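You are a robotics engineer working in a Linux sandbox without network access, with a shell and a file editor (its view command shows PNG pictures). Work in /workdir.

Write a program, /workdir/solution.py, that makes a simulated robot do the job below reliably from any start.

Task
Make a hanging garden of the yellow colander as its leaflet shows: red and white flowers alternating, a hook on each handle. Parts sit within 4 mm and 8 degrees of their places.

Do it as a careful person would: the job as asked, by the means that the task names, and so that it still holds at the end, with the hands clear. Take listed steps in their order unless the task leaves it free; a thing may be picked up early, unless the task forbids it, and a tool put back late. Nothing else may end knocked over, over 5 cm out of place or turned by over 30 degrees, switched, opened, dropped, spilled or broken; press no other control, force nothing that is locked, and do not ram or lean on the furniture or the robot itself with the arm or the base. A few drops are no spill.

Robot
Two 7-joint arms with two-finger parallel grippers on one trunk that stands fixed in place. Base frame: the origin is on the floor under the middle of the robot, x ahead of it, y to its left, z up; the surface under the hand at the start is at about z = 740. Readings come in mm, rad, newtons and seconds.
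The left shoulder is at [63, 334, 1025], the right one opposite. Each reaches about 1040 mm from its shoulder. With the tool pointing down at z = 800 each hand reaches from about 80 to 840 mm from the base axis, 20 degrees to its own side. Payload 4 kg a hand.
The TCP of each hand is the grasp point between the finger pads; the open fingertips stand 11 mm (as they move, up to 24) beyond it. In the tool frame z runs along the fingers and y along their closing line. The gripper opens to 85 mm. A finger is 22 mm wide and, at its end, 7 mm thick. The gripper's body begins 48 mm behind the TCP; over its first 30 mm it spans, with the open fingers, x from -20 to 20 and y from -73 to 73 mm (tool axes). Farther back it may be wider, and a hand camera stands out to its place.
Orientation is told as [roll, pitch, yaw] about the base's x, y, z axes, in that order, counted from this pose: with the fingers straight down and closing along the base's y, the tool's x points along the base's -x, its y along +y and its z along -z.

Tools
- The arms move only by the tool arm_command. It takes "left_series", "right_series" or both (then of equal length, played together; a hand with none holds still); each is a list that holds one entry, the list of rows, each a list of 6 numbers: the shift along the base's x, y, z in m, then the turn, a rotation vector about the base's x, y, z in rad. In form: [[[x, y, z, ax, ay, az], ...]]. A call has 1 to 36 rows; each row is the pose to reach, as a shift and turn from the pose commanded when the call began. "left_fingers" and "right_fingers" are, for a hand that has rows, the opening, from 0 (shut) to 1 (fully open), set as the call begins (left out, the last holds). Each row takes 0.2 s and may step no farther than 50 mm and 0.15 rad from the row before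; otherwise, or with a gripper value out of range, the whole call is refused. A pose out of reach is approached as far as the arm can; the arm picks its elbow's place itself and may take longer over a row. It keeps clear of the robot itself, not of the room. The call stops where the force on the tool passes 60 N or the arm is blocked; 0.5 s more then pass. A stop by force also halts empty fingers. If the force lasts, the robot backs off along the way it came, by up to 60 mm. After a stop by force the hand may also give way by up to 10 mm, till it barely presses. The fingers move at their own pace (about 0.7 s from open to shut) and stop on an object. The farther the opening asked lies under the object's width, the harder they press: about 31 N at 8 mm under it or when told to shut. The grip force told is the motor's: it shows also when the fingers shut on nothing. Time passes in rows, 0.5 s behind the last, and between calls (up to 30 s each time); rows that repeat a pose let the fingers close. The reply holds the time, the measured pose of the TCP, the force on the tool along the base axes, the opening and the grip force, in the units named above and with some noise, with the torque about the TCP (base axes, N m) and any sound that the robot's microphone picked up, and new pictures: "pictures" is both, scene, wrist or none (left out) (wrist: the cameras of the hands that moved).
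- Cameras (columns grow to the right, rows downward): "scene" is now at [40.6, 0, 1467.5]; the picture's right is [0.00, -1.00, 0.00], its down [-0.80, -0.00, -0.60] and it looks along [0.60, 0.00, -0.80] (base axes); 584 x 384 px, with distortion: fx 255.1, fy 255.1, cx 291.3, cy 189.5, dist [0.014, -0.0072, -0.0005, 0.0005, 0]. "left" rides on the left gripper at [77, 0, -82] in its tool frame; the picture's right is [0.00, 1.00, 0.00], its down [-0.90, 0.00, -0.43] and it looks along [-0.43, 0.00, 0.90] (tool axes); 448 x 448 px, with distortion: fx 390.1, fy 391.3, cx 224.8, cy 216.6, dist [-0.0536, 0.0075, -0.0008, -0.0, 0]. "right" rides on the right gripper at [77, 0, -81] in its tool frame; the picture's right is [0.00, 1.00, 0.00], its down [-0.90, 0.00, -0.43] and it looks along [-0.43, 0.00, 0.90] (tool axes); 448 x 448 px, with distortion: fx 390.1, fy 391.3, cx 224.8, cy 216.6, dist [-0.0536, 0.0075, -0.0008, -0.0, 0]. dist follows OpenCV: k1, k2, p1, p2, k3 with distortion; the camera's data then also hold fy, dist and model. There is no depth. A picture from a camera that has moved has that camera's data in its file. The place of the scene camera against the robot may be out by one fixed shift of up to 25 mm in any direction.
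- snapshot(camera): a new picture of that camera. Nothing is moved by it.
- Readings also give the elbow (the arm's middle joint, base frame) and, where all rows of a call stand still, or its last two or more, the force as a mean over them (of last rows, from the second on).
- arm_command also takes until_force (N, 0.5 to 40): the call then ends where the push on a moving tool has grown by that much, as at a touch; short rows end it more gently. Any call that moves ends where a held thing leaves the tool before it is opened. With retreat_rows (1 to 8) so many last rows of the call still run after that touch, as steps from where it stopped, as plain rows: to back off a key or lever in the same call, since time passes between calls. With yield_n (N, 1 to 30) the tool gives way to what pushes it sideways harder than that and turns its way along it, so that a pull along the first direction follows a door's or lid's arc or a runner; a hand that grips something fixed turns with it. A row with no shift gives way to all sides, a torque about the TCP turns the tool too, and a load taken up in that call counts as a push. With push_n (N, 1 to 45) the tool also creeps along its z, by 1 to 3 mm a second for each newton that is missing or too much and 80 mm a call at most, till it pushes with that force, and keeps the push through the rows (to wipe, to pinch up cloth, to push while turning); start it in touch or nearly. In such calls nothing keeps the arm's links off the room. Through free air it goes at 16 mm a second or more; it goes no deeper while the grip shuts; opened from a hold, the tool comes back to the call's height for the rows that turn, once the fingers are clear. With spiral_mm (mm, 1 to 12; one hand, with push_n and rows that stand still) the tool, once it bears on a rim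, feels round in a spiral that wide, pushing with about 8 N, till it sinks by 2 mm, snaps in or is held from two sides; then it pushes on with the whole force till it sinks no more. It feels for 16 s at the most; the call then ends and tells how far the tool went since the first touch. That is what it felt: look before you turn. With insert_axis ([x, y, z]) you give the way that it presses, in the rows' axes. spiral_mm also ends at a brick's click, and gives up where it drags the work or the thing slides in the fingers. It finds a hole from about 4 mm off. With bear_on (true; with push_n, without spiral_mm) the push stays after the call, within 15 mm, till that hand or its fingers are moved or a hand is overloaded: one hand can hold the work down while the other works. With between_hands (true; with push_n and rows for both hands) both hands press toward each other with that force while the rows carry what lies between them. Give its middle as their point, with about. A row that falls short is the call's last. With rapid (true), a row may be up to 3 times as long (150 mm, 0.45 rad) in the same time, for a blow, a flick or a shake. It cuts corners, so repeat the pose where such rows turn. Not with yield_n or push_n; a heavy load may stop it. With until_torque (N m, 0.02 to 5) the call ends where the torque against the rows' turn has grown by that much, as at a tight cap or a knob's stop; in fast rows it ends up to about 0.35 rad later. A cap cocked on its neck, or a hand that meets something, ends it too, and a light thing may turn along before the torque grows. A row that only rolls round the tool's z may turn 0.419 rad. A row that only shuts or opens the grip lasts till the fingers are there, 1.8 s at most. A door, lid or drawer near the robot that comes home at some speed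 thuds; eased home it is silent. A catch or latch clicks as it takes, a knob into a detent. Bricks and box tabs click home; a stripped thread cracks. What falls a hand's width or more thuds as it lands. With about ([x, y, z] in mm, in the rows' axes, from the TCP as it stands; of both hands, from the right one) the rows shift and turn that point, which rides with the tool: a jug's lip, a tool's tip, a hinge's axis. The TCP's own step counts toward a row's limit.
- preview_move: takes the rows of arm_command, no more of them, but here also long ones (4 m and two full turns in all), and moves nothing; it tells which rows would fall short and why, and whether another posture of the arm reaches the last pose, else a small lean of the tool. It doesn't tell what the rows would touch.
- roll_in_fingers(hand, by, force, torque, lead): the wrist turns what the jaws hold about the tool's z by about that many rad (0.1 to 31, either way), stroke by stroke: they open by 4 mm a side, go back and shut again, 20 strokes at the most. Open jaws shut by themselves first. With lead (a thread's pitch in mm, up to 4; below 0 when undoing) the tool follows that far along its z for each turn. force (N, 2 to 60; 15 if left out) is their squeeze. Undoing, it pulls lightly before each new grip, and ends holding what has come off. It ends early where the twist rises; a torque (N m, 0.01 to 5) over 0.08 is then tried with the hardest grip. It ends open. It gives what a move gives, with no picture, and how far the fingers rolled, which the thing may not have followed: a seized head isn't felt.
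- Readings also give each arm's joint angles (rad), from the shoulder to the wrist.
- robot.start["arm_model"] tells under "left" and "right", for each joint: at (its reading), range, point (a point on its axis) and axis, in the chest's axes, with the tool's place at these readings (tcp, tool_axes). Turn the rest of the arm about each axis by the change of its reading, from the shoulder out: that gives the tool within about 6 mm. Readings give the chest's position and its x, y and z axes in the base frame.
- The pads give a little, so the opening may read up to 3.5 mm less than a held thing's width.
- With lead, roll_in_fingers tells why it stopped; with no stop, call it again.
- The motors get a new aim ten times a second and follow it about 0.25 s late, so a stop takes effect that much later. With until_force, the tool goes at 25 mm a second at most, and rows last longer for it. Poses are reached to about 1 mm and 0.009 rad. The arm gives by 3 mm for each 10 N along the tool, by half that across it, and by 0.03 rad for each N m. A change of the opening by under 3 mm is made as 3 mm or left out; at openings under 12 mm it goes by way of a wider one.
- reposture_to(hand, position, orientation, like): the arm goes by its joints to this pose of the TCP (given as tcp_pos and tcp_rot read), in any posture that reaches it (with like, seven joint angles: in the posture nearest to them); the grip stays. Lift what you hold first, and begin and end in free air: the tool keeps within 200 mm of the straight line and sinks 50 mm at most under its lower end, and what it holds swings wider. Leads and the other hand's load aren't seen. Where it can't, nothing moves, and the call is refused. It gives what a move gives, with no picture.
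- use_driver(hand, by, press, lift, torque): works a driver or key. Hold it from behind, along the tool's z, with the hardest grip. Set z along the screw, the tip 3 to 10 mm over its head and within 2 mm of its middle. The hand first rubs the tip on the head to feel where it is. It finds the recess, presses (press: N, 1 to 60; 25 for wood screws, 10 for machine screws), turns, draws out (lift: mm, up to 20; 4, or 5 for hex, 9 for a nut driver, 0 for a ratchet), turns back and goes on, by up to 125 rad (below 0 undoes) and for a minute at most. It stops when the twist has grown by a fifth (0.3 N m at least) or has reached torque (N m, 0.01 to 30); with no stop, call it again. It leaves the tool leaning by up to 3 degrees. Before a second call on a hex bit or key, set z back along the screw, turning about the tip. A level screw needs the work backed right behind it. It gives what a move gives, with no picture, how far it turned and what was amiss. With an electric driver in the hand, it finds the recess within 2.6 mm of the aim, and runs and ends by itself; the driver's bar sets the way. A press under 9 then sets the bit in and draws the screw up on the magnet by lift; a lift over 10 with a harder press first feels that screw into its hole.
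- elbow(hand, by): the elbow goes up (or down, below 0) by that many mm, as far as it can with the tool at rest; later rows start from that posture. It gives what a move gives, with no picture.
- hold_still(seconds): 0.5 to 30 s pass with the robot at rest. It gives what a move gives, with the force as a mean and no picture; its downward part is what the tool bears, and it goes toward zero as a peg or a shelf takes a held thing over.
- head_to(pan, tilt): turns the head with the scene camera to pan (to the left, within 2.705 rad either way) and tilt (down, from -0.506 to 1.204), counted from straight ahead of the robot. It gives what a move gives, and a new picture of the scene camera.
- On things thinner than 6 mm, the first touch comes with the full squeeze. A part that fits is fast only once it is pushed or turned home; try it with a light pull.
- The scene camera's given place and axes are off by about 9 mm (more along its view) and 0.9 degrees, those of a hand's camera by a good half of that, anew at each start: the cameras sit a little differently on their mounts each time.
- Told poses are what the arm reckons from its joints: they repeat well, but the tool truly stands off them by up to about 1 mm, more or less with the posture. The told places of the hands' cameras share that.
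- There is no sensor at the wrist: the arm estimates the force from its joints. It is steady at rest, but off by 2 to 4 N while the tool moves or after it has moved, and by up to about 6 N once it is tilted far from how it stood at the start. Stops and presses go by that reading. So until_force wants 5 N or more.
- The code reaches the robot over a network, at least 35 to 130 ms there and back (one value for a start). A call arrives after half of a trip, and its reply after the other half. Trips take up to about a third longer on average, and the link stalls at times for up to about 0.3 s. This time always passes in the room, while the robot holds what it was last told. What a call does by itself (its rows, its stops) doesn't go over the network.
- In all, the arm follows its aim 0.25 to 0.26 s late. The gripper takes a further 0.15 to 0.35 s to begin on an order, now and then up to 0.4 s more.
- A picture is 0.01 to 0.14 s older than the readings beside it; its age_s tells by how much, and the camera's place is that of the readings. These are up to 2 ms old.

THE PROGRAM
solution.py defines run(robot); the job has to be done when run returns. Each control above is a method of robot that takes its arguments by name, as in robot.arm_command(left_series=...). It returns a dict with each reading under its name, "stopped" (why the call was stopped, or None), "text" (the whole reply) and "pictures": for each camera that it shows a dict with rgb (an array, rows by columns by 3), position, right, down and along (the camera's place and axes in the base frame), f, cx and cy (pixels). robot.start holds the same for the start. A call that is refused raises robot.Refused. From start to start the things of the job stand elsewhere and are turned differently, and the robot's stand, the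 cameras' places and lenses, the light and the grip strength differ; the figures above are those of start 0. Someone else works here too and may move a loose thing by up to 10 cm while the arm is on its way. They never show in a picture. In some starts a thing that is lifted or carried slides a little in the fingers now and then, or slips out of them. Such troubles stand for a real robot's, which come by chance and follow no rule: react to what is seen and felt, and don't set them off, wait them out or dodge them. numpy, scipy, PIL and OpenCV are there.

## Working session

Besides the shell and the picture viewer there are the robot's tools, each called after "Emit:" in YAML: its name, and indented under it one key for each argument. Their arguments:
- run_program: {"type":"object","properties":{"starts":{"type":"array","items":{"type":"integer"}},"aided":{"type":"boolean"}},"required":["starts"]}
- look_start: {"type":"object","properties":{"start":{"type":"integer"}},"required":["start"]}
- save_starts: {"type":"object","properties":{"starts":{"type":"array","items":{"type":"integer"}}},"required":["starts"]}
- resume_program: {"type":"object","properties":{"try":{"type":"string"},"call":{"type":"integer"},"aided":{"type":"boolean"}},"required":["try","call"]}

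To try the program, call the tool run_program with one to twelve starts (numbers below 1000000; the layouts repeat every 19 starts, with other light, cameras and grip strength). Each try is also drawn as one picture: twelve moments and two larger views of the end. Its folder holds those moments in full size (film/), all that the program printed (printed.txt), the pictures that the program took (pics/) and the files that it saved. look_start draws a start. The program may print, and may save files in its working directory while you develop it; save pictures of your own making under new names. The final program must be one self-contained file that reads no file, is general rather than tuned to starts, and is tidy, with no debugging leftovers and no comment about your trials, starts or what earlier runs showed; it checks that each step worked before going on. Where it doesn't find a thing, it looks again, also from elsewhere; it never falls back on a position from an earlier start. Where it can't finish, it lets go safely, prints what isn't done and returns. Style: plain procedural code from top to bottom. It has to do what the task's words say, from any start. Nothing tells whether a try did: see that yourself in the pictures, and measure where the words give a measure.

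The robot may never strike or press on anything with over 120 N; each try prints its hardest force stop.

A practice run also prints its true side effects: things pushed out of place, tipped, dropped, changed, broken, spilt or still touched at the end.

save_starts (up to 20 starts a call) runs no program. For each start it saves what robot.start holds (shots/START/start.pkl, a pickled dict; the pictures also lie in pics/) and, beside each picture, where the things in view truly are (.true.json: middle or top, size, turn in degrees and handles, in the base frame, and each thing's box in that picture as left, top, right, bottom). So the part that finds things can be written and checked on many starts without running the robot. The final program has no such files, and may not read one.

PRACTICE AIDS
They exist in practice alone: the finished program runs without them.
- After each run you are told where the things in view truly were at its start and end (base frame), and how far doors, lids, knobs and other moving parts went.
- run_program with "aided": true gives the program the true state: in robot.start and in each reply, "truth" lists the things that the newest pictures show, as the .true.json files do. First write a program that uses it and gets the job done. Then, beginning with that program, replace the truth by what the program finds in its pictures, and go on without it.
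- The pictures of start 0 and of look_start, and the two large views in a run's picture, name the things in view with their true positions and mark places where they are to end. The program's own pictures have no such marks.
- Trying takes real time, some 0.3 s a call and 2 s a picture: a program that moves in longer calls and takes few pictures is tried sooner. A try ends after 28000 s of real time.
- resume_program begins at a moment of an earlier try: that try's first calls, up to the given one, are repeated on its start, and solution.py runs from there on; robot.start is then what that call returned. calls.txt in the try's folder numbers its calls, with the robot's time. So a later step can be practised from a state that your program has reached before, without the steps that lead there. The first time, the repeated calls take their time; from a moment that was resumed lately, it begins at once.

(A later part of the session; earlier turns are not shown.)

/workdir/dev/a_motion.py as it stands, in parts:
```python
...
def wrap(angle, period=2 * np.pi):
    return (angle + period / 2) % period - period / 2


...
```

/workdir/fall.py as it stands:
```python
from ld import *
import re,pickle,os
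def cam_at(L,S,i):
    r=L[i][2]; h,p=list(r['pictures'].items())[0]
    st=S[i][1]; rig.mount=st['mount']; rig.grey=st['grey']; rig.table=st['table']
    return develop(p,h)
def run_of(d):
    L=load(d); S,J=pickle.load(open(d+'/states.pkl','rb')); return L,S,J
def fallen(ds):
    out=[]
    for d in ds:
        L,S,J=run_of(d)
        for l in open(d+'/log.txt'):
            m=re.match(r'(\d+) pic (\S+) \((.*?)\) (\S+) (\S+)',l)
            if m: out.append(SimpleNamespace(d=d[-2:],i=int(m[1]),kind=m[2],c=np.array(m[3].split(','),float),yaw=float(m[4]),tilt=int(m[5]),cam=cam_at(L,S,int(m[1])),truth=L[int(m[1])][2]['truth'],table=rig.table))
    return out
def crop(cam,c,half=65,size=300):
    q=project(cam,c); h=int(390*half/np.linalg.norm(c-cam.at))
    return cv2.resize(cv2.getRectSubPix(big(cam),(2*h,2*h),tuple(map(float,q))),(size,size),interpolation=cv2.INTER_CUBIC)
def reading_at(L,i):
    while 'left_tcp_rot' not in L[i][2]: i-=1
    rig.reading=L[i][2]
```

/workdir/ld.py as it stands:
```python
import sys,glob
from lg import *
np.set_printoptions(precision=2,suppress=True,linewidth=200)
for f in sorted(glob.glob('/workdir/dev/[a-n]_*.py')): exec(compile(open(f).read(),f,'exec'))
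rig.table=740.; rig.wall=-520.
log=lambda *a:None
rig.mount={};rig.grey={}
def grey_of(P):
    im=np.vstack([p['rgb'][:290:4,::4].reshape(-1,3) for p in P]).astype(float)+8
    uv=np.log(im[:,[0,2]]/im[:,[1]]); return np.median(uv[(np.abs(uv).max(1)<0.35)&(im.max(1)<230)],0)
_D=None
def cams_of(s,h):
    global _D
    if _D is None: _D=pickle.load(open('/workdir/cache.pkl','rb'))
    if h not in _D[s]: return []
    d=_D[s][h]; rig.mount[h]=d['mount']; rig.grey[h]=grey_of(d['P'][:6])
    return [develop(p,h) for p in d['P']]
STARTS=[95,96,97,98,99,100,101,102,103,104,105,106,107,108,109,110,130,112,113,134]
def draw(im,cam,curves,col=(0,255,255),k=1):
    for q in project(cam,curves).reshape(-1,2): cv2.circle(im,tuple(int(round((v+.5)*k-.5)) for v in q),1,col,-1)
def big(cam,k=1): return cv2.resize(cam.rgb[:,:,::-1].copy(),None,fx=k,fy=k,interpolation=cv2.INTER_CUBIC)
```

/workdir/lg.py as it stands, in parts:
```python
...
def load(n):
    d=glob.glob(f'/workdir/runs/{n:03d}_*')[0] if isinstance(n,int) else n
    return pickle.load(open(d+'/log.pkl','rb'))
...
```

Emit:
run_program:
  starts: [2,3,4,5,9,10,11,12]
  aided: true

```text
start 2: the program ran to its end; ended at 1031 s after 648 calls; force stops 0; side effects: none; picture: runs/030_start2/film.png
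truly, at the start (base frame, mm): yellow colander middle [566.0, 83.0, 805.0], turned 4.0 degrees; blue cup stopper middle [671.0, 316.0, 756.0], turned -89.0 degrees; cork pot disc middle [499.0, 370.0, 751.0], turned 2.0 degrees; clay watering cup middle [888.0, 319.0, 780.0], turned -108.0 degrees; white flower plug middle [654.0, -339.0, 788.0], turned 137.0 degrees; red flower plug middle [548.0, -366.0, 788.0], turned -162.0 degrees; little clay pot middle [600.0, -166.0, 767.0], turned -17.0 degrees; white flower plug middle [353.0, -61.0, 788.0], turned -79.0 degrees; little clay pot middle [345.0, -216.0, 767.0], turned -48.0 degrees; red flower plug middle [820.0, -426.0, 788.0], turned -103.0 degrees; little clay pot middle [451.0, -268.0, 767.0], turned -153.0 degrees; large steel hook middle [731.0, -251.0, 770.0], turned -81.0 degrees; little clay pot middle [699.0, -151.0, 767.0], turned -114.0 degrees; red flower plug middle [594.0, -257.0, 788.0], turned 113.0 degrees; little clay pot middle [847.0, -266.0, 767.0], turned 129.0 degrees; little clay pot middle [395.0, -366.0, 767.0], turned -48.0 degrees
truly, at the end (base frame, mm): yellow colander middle [565.0, 83.0, 805.0], turned 4.0 degrees; blue cup stopper middle [565.0, 82.0, 911.0], turned -119.0 degrees; cork pot disc middle [566.0, 81.0, 875.0], turned -56.0 degrees; clay watering cup middle [566.0, 82.0, 864.0], turned -89.0 degrees; white flower plug middle [502.0, 40.0, 882.0], turned -165.0 degrees; red flower plug middle [571.0, 7.0, 882.0], turned -84.0 degrees; little clay pot middle [571.0, 6.0, 857.0], turned 13.0 degrees; white flower plug middle [634.0, 48.0, 882.0], turned -18.0 degrees; little clay pot middle [502.0, 39.0, 857.0], turned -109.0 degrees; red flower plug middle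 [496.0, 116.0, 882.0], turned -104.0 degrees; little clay pot middle [560.0, 159.0, 857.0], turned -53.0 degrees; large steel hook middle [430.0, 72.0, 845.0], turned -177.0 degrees; little clay pot middle [630.0, 126.0, 857.0], turned -44.0 degrees; red flower plug middle [630.0, 126.0, 882.0], turned -175.0 degrees; little clay pot middle [635.0, 48.0, 857.0], turned 88.0 degrees; little clay pot middle [495.0, 116.0, 857.0], turned -47.0 degrees
The hanging garden is finished.

start 3: the program ran to its end; ended at 1159 s after 690 calls; force stops 0; side effects: none; picture: runs/030_start3/film.png
truly, at the start (base frame, mm): yellow colander middle [584.0, 60.0, 805.0], turned -90.0 degrees; blue cup stopper middle [747.0, 543.0, 756.0], turned 10.0 degrees; cork pot disc middle [495.0, 392.0, 751.0], turned -92.0 degrees; clay watering cup middle [753.0, 194.0, 780.0], turned -154.0 degrees; round drain pad middle [758.0, 391.0, 750.0], turned 127.0 degrees; white flower plug middle [412.0, -71.0, 788.0], turned -26.0 degrees; red flower plug middle [836.0, -376.0, 788.0], turned -171.0 degrees; little clay pot middle [565.0, -260.0, 767.0], turned -111.0 degrees; white flower plug middle [524.0, -347.0, 788.0], turned -3.0 degrees; little clay pot middle [891.0, -234.0, 767.0], turned 70.0 degrees; red flower plug middle [681.0, -148.0, 788.0], turned 117.0 degrees; little clay pot middle [327.0, 18.0, 767.0], turned 76.0 degrees; large steel hook middle [766.0, -207.0, 770.0], turned -98.0 degrees; little clay pot middle [646.0, -473.0, 767.0], turned -149.0 degrees; red flower plug middle [794.0, -479.0, 788.0], turned 99.0 degrees; little clay pot middle [679.0, -223.0, 767.0], turned -89.0 degrees
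truly, at the end (base frame, mm): yellow colander middle [584.0, 61.0, 805.0], turned -90.0 degrees; blue cup stopper middle [586.0, 61.0, 911.0], turned -41.0 degrees; cork pot disc middle [585.0, 61.0, 875.0], turned -150.0 degrees; clay watering cup middle [585.0, 60.0, 864.0], turned 177.0 degrees; white flower plug middle [508.0, 61.0, 882.0], turned -47.0 degrees; red flower plug middle [546.0, 127.0, 882.0], turned 150.0 degrees; little clay pot middle [624.0, -7.0, 857.0], turned -31.0 degrees; white flower plug middle [624.0, 128.0, 882.0], turned 16.0 degrees; little clay pot middle [547.0, -6.0, 857.0], turned 100.0 degrees; red flower plug middle [547.0, -7.0, 882.0], turned 146.0 degrees; little clay pot middle [624.0, 129.0, 857.0], turned -173.0 degrees; large steel hook middle [586.0, -77.0, 845.0], turned -90.0 degrees; little clay pot middle [546.0, 128.0, 857.0], turned 171.0 degrees; red flower plug middle [663.0, 63.0, 882.0], turned 167.0 degrees; little clay pot middle [507.0, 61.0, 857.0], turned -149.0 degrees; little clay pot middle [662.0, 62.0, 857.0], turned -105.0 degrees
The hanging garden is finished.

start 4: the program ran to its end; ended at 1261 s after 771 calls; force stops 0; side effects: none; picture: runs/030_start4/film.png
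truly, at the start (base frame, mm): yellow colander middle [503.0, 137.0, 805.0], turned -179.0 degrees; blue cup stopper middle [867.0, 506.0, 756.0], turned 99.0 degrees; cork pot disc middle [482.0, 464.0, 751.0], turned 137.0 degrees; clay watering cup middle [895.0, 424.0, 780.0], turned 179.0 degrees; round drain pad middle [737.0, 362.0, 750.0], turned -17.0 degrees; white flower plug middle [725.0, -355.0, 788.0], turned -50.0 degrees; red flower plug middle [556.0, -187.0, 788.0], turned -177.0 degrees; little clay pot middle [433.0, -306.0, 767.0], turned -142.0 degrees; white flower plug middle [537.0, -299.0, 788.0], turned -84.0 degrees; little clay pot middle [526.0, -416.0, 767.0], turned -167.0 degrees; red flower plug middle [676.0, -83.0, 788.0], turned -119.0 degrees; little clay pot middle [644.0, -219.0, 767.0], turned -94.0 degrees; large steel hook middle [758.0, -135.0, 770.0], turned -95.0 degrees; little clay pot middle [716.0, 44.0, 767.0], turned 17.0 degrees; red flower plug middle [872.0, -149.0, 788.0], turned 175.0 degrees; little clay pot middle [620.0, -321.0, 767.0], turned 151.0 degrees
truly, at the end (base frame, mm): yellow colander middle [503.0, 137.0, 805.0], turned -179.0 degrees; blue cup stopper middle [503.0, 137.0, 911.0], turned 29.0 degrees; cork pot disc middle [503.0, 136.0, 875.0], turned 121.0 degrees; clay watering cup middle [503.0, 137.0, 864.0], turned 163.0 degrees; white flower plug middle [501.0, 215.0, 882.0], turned -19.0 degrees; red flower plug middle [435.0, 174.0, 882.0], turned 155.0 degrees; little clay pot middle [504.0, 59.0, 857.0], turned -63.0 degrees; white flower plug middle [570.0, 100.0, 882.0], turned 17.0 degrees; little clay pot middle [436.0, 97.0, 857.0], turned -115.0 degrees; red flower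 plug middle [569.0, 177.0, 882.0], turned -107.0 degrees; little clay pot middle [569.0, 99.0, 857.0], turned -134.0 degrees; large steel hook middle [366.0, 134.0, 845.0], turned 180.0 degrees; little clay pot middle [568.0, 176.0, 857.0], turned 47.0 degrees; red flower plug middle [504.0, 60.0, 882.0], turned -115.0 degrees; little clay pot middle [435.0, 174.0, 857.0], turned 127.0 degrees; little clay pot middle [501.0, 214.0, 857.0], turned -137.0 degrees
The hanging garden is finished.

start 5: the program ran to its end; ended at 1129 s after 655 calls; force stops 0; side effects: none; picture: runs/030_start5/film.png
truly, at the start (base frame, mm): yellow colander middle [421.0, -19.0, 805.0], turned -3.0 degrees; blue cup stopper middle [681.0, 296.0, 756.0], turned -110.0 degrees; cork pot disc middle [504.0, 354.0, 751.0], turned 5.0 degrees; clay watering cup middle [624.0, 157.0, 780.0], turned 135.0 degrees; round drain pad middle [865.0, 215.0, 750.0], turned 43.0 degrees; white flower plug middle [647.0, -284.0, 788.0], turned -68.0 degrees; red flower plug middle [601.0, -386.0, 788.0], turned -35.0 degrees; little clay pot middle [519.0, -333.0, 767.0], turned -79.0 degrees; white flower plug middle [489.0, -438.0, 788.0], turned 178.0 degrees; little clay pot middle [913.0, -345.0, 767.0], turned 95.0 degrees; red flower plug middle [666.0, -494.0, 788.0], turned 70.0 degrees; little clay pot middle [601.0, -201.0, 767.0], turned -111.0 degrees; large steel hook middle [756.0, -259.0, 770.0], turned -86.0 degrees; little clay pot middle [747.0, -144.0, 767.0], turned -108.0 degrees; red flower plug middle [779.0, -477.0, 788.0], turned -54.0 degrees; little clay pot middle [420.0, -264.0, 767.0], turned -166.0 degrees
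truly, at the end (base frame, mm): yellow colander middle [421.0, -19.0, 805.0], turned -3.0 degrees; blue cup stopper middle [421.0, -18.0, 911.0], turned -146.0 degrees; cork pot disc middle [421.0, -18.0, 875.0], turned -63.0 degrees; clay watering cup middle [421.0, -18.0, 864.0], turned 115.0 degrees; white flower plug middle [419.0, -97.0, 882.0], turned 0.0 degrees; red flower plug middle [488.0, -60.0, 882.0], turned 105.0 degrees; little clay pot middle [419.0, -96.0, 857.0], turned 31.0 degrees; white flower plug middle [356.0, 24.0, 882.0], turned 174.0 degrees; little clay pot middle [354.0, -55.0, 857.0], turned 167.0 degrees; red flower plug middle [354.0, -54.0, 882.0], turned 124.0 degrees; little clay pot middle [356.0, 24.0, 857.0], turned -128.0 degrees; little clay pot middle [426.0, 60.0, 857.0], turned -162.0 degrees; red flower plug middle [426.0, 59.0, 882.0], turned 85.0 degrees; little clay pot middle [487.0, -60.0, 857.0], turned 133.0 degrees; little clay pot middle [490.0, 17.0, 857.0], turned 98.0 degrees; white flower plug middle [491.0, 17.0, 882.0], turned -72.0 degrees
Stopped: no hook was found within reach
Not in place: 1 hook

start 9: the program ran to its end; ended at 1023 s after 650 calls; force stops 0; side effects: none; picture: runs/030_start9/film.png
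truly, at the start (base frame, mm): yellow colander middle [510.0, -134.0, 805.0], turned 165.0 degrees; blue cup stopper middle [884.0, 152.0, 756.0], turned 153.0 degrees; cork pot disc middle [478.0, 231.0, 751.0], turned -65.0 degrees; clay watering cup middle [828.0, 325.0, 780.0], turned -173.0 degrees; round drain pad middle [707.0, 273.0, 750.0], turned -86.0 degrees; white flower plug middle [694.0, -576.0, 788.0], turned -95.0 degrees; red flower plug middle [497.0, -471.0, 788.0], turned -44.0 degrees; little clay pot middle [837.0, -508.0, 767.0], turned -78.0 degrees; white flower plug middle [592.0, -560.0, 788.0], turned -80.0 degrees; little clay pot middle [639.0, -341.0, 767.0], turned 96.0 degrees; red flower plug middle [416.0, -600.0, 788.0], turned -135.0 degrees; little clay pot middle [387.0, -356.0, 767.0], turned 15.0 degrees; large steel hook middle [734.0, -361.0, 770.0], turned -94.0 degrees; little clay pot middle [726.0, -685.0, 767.0], turned -120.0 degrees; red flower plug middle [688.0, -503.0, 788.0], turned -87.0 degrees; little clay pot middle [607.0, -433.0, 767.0], turned 42.0 degrees
truly, at the end (base frame, mm): yellow colander middle [509.0, -134.0, 805.0], turned 166.0 degrees; blue cup stopper middle [510.0, -135.0, 911.0], turned 116.0 degrees; cork pot disc middle [509.0, -135.0, 875.0], turned -73.0 degrees; clay watering cup middle [509.0, -135.0, 864.0], turned 139.0 degrees; white flower plug middle [493.0, -211.0, 882.0], turned 27.0 degrees; red flower plug middle [526.0, -60.0, 882.0], turned 98.0 degrees; little clay pot middle [436.0, -158.0, 857.0], turned -7.0 degrees; white flower plug middle [453.0, -83.0, 882.0], turned -89.0 degrees; little clay pot middle [528.0, -60.0, 857.0], turned -173.0 degrees; red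 flower plug middle [566.0, -188.0, 882.0], turned 176.0 degrees; little clay pot middle [492.0, -210.0, 857.0], turned 106.0 degrees; large steel hook middle [376.0, -102.0, 845.0], turned 166.0 degrees; little clay pot middle [565.0, -188.0, 857.0], turned -150.0 degrees; red flower plug middle [437.0, -159.0, 882.0], turned -47.0 degrees; little clay pot middle [582.0, -112.0, 857.0], turned 73.0 degrees; little clay pot middle [453.0, -82.0, 857.0], turned 138.0 degrees
The hanging garden is finished.

start 10: the program ran to its end; ended at 1241 s after 769 calls; force stops 0; side effects: none; picture: runs/030_start10/film.png
truly, at the start (base frame, mm): yellow colander middle [525.0, -62.0, 805.0], turned -180.0 degrees; blue cup stopper middle [462.0, 189.0, 756.0], turned -86.0 degrees; cork pot disc middle [811.0, 294.0, 751.0], turned 81.0 degrees; clay watering cup middle [558.0, 404.0, 780.0], turned -52.0 degrees; round drain pad middle [729.0, 49.0, 750.0], turned -70.0 degrees; white flower plug middle [664.0, -608.0, 788.0], turned 140.0 degrees; red flower plug middle [481.0, -244.0, 788.0], turned 99.0 degrees; little clay pot middle [516.0, -629.0, 767.0], turned 93.0 degrees; white flower plug middle [331.0, -315.0, 788.0], turned 147.0 degrees; little clay pot middle [591.0, -236.0, 767.0], turned -113.0 degrees; red flower plug middle [631.0, -400.0, 788.0], turned -105.0 degrees; little clay pot middle [460.0, -510.0, 767.0], turned 141.0 degrees; large steel hook middle [734.0, -283.0, 770.0], turned -103.0 degrees; little clay pot middle [545.0, -374.0, 767.0], turned 66.0 degrees; red flower plug middle [757.0, -543.0, 788.0], turned -103.0 degrees; little clay pot middle [754.0, -626.0, 767.0], turned 1.0 degrees
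truly, at the end (base frame, mm): yellow colander middle [525.0, -62.0, 805.0], turned -180.0 degrees; blue cup stopper middle [526.0, -64.0, 911.0], turned -137.0 degrees; cork pot disc middle [526.0, -63.0, 875.0], turned 60.0 degrees; clay watering cup middle [526.0, -63.0, 864.0], turned 172.0 degrees; white flower plug middle [592.0, -103.0, 882.0], turned 91.0 degrees; red flower plug middle [461.0, -24.0, 882.0], turned 52.0 degrees; little clay pot middle [594.0, -25.0, 857.0], turned 149.0 degrees; white flower plug middle [458.0, -101.0, 882.0], turned -104.0 degrees; little clay pot middle [460.0, -24.0, 857.0], turned 142.0 degrees; red flower plug middle [593.0, -25.0, 882.0], turned -30.0 degrees; little clay pot middle [526.0, 14.0, 857.0], turned -91.0 degrees; large steel hook middle [390.0, -63.0, 845.0], turned 178.0 degrees; little clay pot middle [526.0, -141.0, 857.0], turned 146.0 degrees; red flower plug middle [525.0, -140.0, 882.0], turned -12.0 degrees; little clay pot middle [458.0, -101.0, 857.0], turned 80.0 degrees; little clay pot middle [593.0, -102.0, 857.0], turned -121.0 degrees
The hanging garden is finished.

start 11: the program ran to its end; ended at 1527 s after 855 calls; force stops 0; side effects: none; picture: runs/030_start11/film.png
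truly, at the start (base frame, mm): yellow colander middle [473.0, 114.0, 805.0], turned 175.0 degrees; blue cup stopper middle [759.0, 601.0, 756.0], turned 86.0 degrees; cork pot disc middle [479.0, 402.0, 751.0], turned -12.0 degrees; clay watering cup middle [761.0, 430.0, 780.0], turned -130.0 degrees; round drain pad middle [689.0, 318.0, 750.0], turned 138.0 degrees; white flower plug middle [837.0, -352.0, 788.0], turned 145.0 degrees; red flower plug middle [480.0, -493.0, 788.0], turned -23.0 degrees; little clay pot middle [428.0, -321.0, 767.0], turned 98.0 degrees; white flower plug middle [723.0, -293.0, 788.0], turned 68.0 degrees; little clay pot middle [544.0, -97.0, 767.0], turned -66.0 degrees; red flower plug middle [588.0, -449.0, 788.0], turned -2.0 degrees; little clay pot middle [375.0, -73.0, 767.0], turned -28.0 degrees; large steel hook middle [696.0, -123.0, 770.0], turned -82.0 degrees; little clay pot middle [566.0, -354.0, 767.0], turned 106.0 degrees; red flower plug middle [533.0, -255.0, 788.0], turned -66.0 degrees; little clay pot middle [811.0, -246.0, 767.0], turned -128.0 degrees
truly, at the end (base frame, mm): yellow colander middle [473.0, 114.0, 805.0], turned 175.0 degrees; blue cup stopper middle [759.0, 601.0, 756.0], turned 86.0 degrees; cork pot disc middle [474.0, 115.0, 875.0], turned -64.0 degrees; clay watering cup middle [473.0, 114.0, 864.0], turned -171.0 degrees; white flower plug middle [472.0, -125.0, 762.0], turned -106.0 degrees; red flower plug middle [538.0, 69.0, 882.0], turned 127.0 degrees; little clay pot middle [411.0, 158.0, 857.0], turned -102.0 degrees; white flower plug middle [544.0, 147.0, 882.0], turned 48.0 degrees; little clay pot middle [543.0, 147.0, 857.0], turned -16.0 degrees; red flower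 plug middle [588.0, -449.0, 788.0], turned -2.0 degrees; little clay pot middle [480.0, 191.0, 857.0], turned -38.0 degrees; large steel hook middle [692.0, -134.0, 766.0], turned -76.0 degrees; little clay pot middle [404.0, 80.0, 857.0], turned 175.0 degrees; red flower plug middle [479.0, 190.0, 882.0], turned 55.0 degrees; little clay pot middle [468.0, 37.0, 857.0], turned -62.0 degrees; little clay pot middle [538.0, 70.0, 857.0], turned 145.0 degrees
Stopped: the white could not be put in
Not in place: 1 red, 1 white, 1 stopper, 2 hook

start 12: the program ran to its end; ended at 1030 s after 646 calls; force stops 0; side effects: none; picture: runs/030_start12/film.png
truly, at the start (base frame, mm): yellow colander middle [544.0, -33.0, 805.0], turned -90.0 degrees; blue cup stopper middle [754.0, 174.0, 756.0], turned 9.0 degrees; cork pot disc middle [432.0, 281.0, 751.0], turned 174.0 degrees; clay watering cup middle [735.0, 409.0, 780.0], turned 178.0 degrees; round drain pad middle [753.0, 290.0, 750.0], turned -14.0 degrees; white flower plug middle [889.0, -385.0, 788.0], turned 39.0 degrees; red flower plug middle [393.0, -401.0, 788.0], turned -24.0 degrees; little clay pot middle [370.0, -549.0, 767.0], turned -58.0 degrees; white flower plug middle [482.0, -504.0, 788.0], turned 152.0 degrees; little clay pot middle [669.0, -483.0, 767.0], turned 143.0 degrees; red flower plug middle [718.0, -186.0, 788.0], turned 77.0 degrees; little clay pot middle [455.0, -294.0, 767.0], turned -134.0 degrees; large steel hook middle [759.0, -408.0, 770.0], turned -92.0 degrees; little clay pot middle [651.0, -302.0, 767.0], turned -91.0 degrees; red flower plug middle [680.0, -619.0, 788.0], turned 52.0 degrees; little clay pot middle [486.0, -613.0,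 767.0], turned 175.0 degrees
truly, at the end (base frame, mm): yellow colander middle [544.0, -38.0, 805.0], turned -90.0 degrees; blue cup stopper middle [546.0, -39.0, 911.0], turned 0.0 degrees; cork pot disc middle [545.0, -38.0, 875.0], turned 150.0 degrees; clay watering cup middle [545.0, -38.0, 864.0], turned 132.0 degrees; white flower plug middle [468.0, -38.0, 882.0], turned 36.0 degrees; red flower plug middle [507.0, -106.0, 882.0], turned 85.0 degrees; little clay pot middle [506.0, 29.0, 857.0], turned -68.0 degrees; white flower plug middle [584.0, 29.0, 882.0], turned -174.0 degrees; little clay pot middle [622.0, -38.0, 857.0], turned 133.0 degrees; red flower plug middle [623.0, -37.0, 882.0], turned 27.0 degrees; little clay pot middle [585.0, -105.0, 857.0], turned -34.0 degrees; large steel hook middle [544.0, 100.0, 845.0], turned 90.0 degrees; little clay pot middle [584.0, 29.0, 857.0], turned -35.0 degrees; red flower plug middle [507.0, 29.0, 882.0], turned 27.0 degrees; little clay pot middle [467.0, -38.0, 857.0], turned -126.0 degrees; little clay pot middle [506.0, -105.0, 857.0], turned -42.0 degrees
The hanging garden is finished.
```

```bash
cd /workdir; echo S5; sed -n '/ block right/,$p' runs/030_start5/log.txt | cut -c1-150 | grep -v ' in None' | head -50; grep -E 'LOST|STOP' runs/030_start5/log.txt | cut -c1-120
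```

```text
S5
535   block right 1.30 [0.1 -0.4 0.0] 0.59
535   slot [-19.7 3.3 21.2] -0.78 (0.30, 0.21) T[0.8 -1.7 -41.0] yaw -86 tilt 3
535   slot [0.3 0.5 30.0] 0.03 (0.64, 0.48) T[-4.1 63.1 -41.0] yaw -86 tilt 3
535 hook 0 right 0.00 [15.5 0.0 21.0] 866.40
541   close [-0.5 0.0 0.0] 0.49
546   lift [0.3 0.5 0.5] None
548   hook grip 4.20
549   showing [460.6 -237.7 1096.5] (0.00, 0.20) ([480.0 -166.3 1068.8], -1.57, 1.45)
563   shown [1.6 -0.0 1.0] [-0.0 2.1 -0.0] (0.59, 0.38) T[273.3 -21.4 -294.1] yaw -86 tilt 3
571   handle [-0.2 0.0 0.0] 0.48 T[-0.3 -1.3 1.0] yaw -3 tilt 0
575   handle [-0.5 -0.1 0.0] 0.68 T[0.1 -1.1 1.0] yaw -3 tilt 0
587   handle [0.5 0.0 0.0] 0.69 T[-0.4 -1.1 1.0] yaw -3 tilt 0
587   hung [0.0 0.3 0.0] 0.48 T none
592   block right 1.30 [-0.1 0.1 0.0] 0.70
592   slot [-20.0 3.3 20.9] -0.79 (0.27, 0.20) T[1.0 -1.8 -41.0] yaw -86 tilt 3
592   slot [18.5 2.3 24.4] 0.62 (0.10, 0.11) T[-4.1 63.0 -41.0] yaw -86 tilt 3
596   flat hook [759.5 -275.0 741.0] 0.22 T[-3.5 16.0 2.0] yaw -86 tilt 3
598   flat hook [418.4 -15.2 739.0] 0.15 T none
602   flat hook [423.7 -13.6 739.0] 0.10 T none
606   flat hook [754.3 -268.8 741.0] 0.24 T[1.7 9.8 2.0] yaw -86 tilt 3
609   flat hook [417.2 -17.3 739.0] 0.16 T none
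611   flat hook [759.3 -246.8 741.0] 0.30 T[-3.3 -12.2 2.0] yaw -86 tilt 3
613   closer [772.2 -262.2 741.0] 0.19 T[-16.2 3.2 2.0] yaw -86 tilt 3
616   flat hook [424.2 -22.1 739.0] 0.17 T none
621   flat hook [636.2 21.9 741.0] 0.11 T none
625   flat hook [419.1 -21.5 739.0] 0.10 T none
627   flat hook [422.6 -16.1 739.0] 0.08 T none
630   flat hook [615.4 32.8 741.0] 0.11 T none
634   flat hook [417.9 -18.0 739.0] 0.10 T none
638   flat hook [424.7 -16.4 739.0] 0.12 T none
642   flat hook [761.0 -330.9 741.0] 0.22 T[-5.0 71.9 2.0] yaw -86 tilt 3
646   flat hook [644.9 405.3 741.0] 0.06 T[111.1 -664.3 2.0] yaw -86 tilt 3
648   flat hook [417.2 -22.1 739.0] 0.00 T[338.8 -236.9 4.0] yaw -86 tilt 3
652   flat hook [495.9 -430.0 741.0] 0.07 T none
654   flat hook [766.5 -327.8 741.0] 0.24 T[-10.5 68.8 2.0] yaw -86 tilt 3
369 STOP arm_command stopped in row 5 (right hand): the held thing left the tool; the commanded pose is now the measured
```

```bash
cd /workdir; echo S11; sed -n '/LOST white/,$p' runs/030_start11/log.txt | grep -vE 'garden|held|down|seated' | sed -E 's/\(\(.*(\(lying[^)]*\)).*/\1/' | cut -c1-130 | head -60; cat > mv.py <<'E'
from fall import *
import glob
for d in sorted(glob.glob('runs/%s_*'%sys.argv[1])):
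    L=load(d); last={}; out=[]
    for i,(n,k,r) in enumerate(L):
        for t in r.get('truth',[]):
            if 'colander' in t['name']:
                c=np.array([*t['centre'],t['yaw']%180])
                if 'c' in last and np.abs(wrap(c-last['c'],180)).max()>1.5: out.append((i,wrap(c-last['c'],180).tolist()))
                if 'c' not in last or out and out[-1][0]==i: last['c']=c
    print(d[5:],out)
E
python mv.py 030; python mv.py 028 | grep start6
```

```text
S11
349   LOST white 43.60
365   looked (right, 780.00, -351.91, -0.03, 0.44) ((lying white, [751.1 -134.9], 0.39), (white, [711.5 -402.5], 0.80), (white, [7
365 white 3 [722.9 -294.0] right [0.0 340.0] 0.30 0.30 25.89 48.94 570.80
370   seen ([0.1 0.4 0.0], 0.70)
372   close [-0.1 -0.1 0.0] 0.68 T[0.1 0.7 0.2] yaw 68 tilt 0
376   grip 44.90 1.80 [0.5 0.0 -0.0]
394 red 4 [532.1 -256.9] right [10.0 130.0] 0.30 0.30 25.96 48.53 610.00
401   seen ([1.7 1.6 0.0], 0.66)
403   close [-0.2 0.2 0.0] 0.63 T[-0.6 0.1 0.2] yaw -66 tilt 0
407   grip 44.00 1.20 [-0.4 -0.2 0.2]
422 red 2 [482.2 -493.5] right [340.0 130.0] 0.30 0.30 25.95 48.13 653.40
430   seen ([-2.0 0.0 0.0], 0.71)
432   close [0.1 0.0 0.0] 0.69 T[-0.2 0.5 0.2] yaw -23 tilt 0
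436   grip 44.90 1.70 [0.1 -0.2 0.6]
450 white 5 [711.5 -402.5] right [350.0 340.0] 0.30 0.30 25.87 48.58 696.00
457   seen ([-0.3 1.0 0.0], 0.69)
459   close [-0.5 -0.3 0.0] 0.63 T[44.2 254.8 -16.8] yaw 168 tilt 79
463   grip 44.90 1.80 [0.2 0.7 0.3]
480 lying white 1 [751.1 -134.9] left [286.0 0.0] 0.95 -0.43 -17.43 -28.11 738.80
480 ASIDE None 0 False
491   seen ([1.4 1.8 0.0], 0.44)
493   close [0.9 -0.1 0.0] 0.42 T[1.6 -13.7 -16.8] yaw 168 tilt 79
495   STOPPED EARLY [0.6 0.3 3.7] None
498   looked (left, 751.11, -134.94, -0.59, 0.44) ((lying white, [751.9 -132.4], 0.49))
498 lying white 1 [751.9 -132.4] left [287.0 0.0] 0.95 -0.43 -22.41 -33.09 773.60
498 ASIDE None 0 False
504   seen ([0.7 -0.8 0.0], 0.41)
506   close [0.4 -0.4 0.0] 0.43 T[1.9 -13.4 -16.8] yaw 168 tilt 79
508   STOPPED EARLY [0.8 0.1 3.1] None
511   looked (left, 751.95, -132.41, -0.59, 0.44) ((lying white, [752.5 -132.9], 0.51))
511 lying white 1 [752.5 -132.9] left [286.0 0.0] 0.95 -0.43 -27.44 -38.12 798.80
511 ASIDE None 0 False
517   seen ([0.2 -0.2 0.0], 0.40)
519   close [0.7 -0.2 0.0] 0.42 T[1.6 -13.7 -16.8] yaw 168 tilt 79
521   STOPPED EARLY [1.1 0.8 3.2] None
524   looked (left, 752.52, -132.92, -0.59, 0.44) ((lying white, [752.2 -132.6], 0.52))
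524 lying white 1 [752.2 -132.6] left [286.0 0.0] 0.55 0.55 -17.42 -40.12 823.60
524 ASIDE None 0 False
529   seen ([0.6 -1.1 0.0], 0.42)
531   close [2.2 0.3 0.0] 0.42 T[-0.0 -13.5 -16.8] yaw 168 tilt 79
535   grip 44.40 1.40 [1.0 0.9 2.1]
543   laid [0.9 -1.5 -0.3] None
551   looked (right, 450.00, -134.00, 0.47, 0.44) ((lying white, [456.7 -139.8], 0.54))
551 lying white 1 [456.7 -139.8] right [128.0 0.0] -0.25 1.13 22.45 16.57 872.50
556   seen ([-0.4 -1.6 0.0], 0.39)
558   close [1.6 0.5 0.0] 0.43 T[6.1 -11.1 -15.8] yaw -175 tilt 79
562   grip 44.40 1.00 [0.9 0.0 1.6]
571   laid [1.0 0.0 -1.4] None
578   looked (right, 450.00, -134.00, 0.47, 0.44) ((lying white, [462.2 -142.7], 0.52))
578 lying white 1 [462.2 -142.7] left [302.0 0.0] -0.25 1.13 25.72 19.84 927.10
585   seen ([-0.5 -2.0 0.0], 0.40)
587   close [1.1 0.8 0.0] 0.38 T[-9.7 12.8 -15.8] yaw 175 tilt 79
591   grip 44.90 0.50 [0.3 -0.1 0.5]
600   laid [-0.4 0.1 -1.3] None
608   looked (right, 450.00, -134.00, 0.47, 0.44) ((lying white, [460.0 -128.4], 0.59))
608 lying white 1 [460.0 -128.4] left [200.0 0.0] -0.35 1.03 22.11 16.23 987.30
615   seen ([0.9 -1.7 0.0], 0.38)
617   close [-0.8 0.9 0.0] 0.43 T[13.9 5.1 -15.8] yaw -105 tilt 79
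621   grip 44.00 0.80 [-0.2 0.4 0.2]
631   laid [0.9 0.6 -1.5] None
030_start10 []
030_start11 []
030_start12 [(566, [0.0, -3.0, 0.0, 0.0]), (569, [0.0, -2.0, 0.0, 0.0])]
030_start2 []
030_start3 []
030_start4 []
030_start5 []
030_start9 []
028_start6 [(637, [0.0, -2.0, 0.0, 1.0]), (713, [-2.0, 1.0, 0.0, -1.0])]
```

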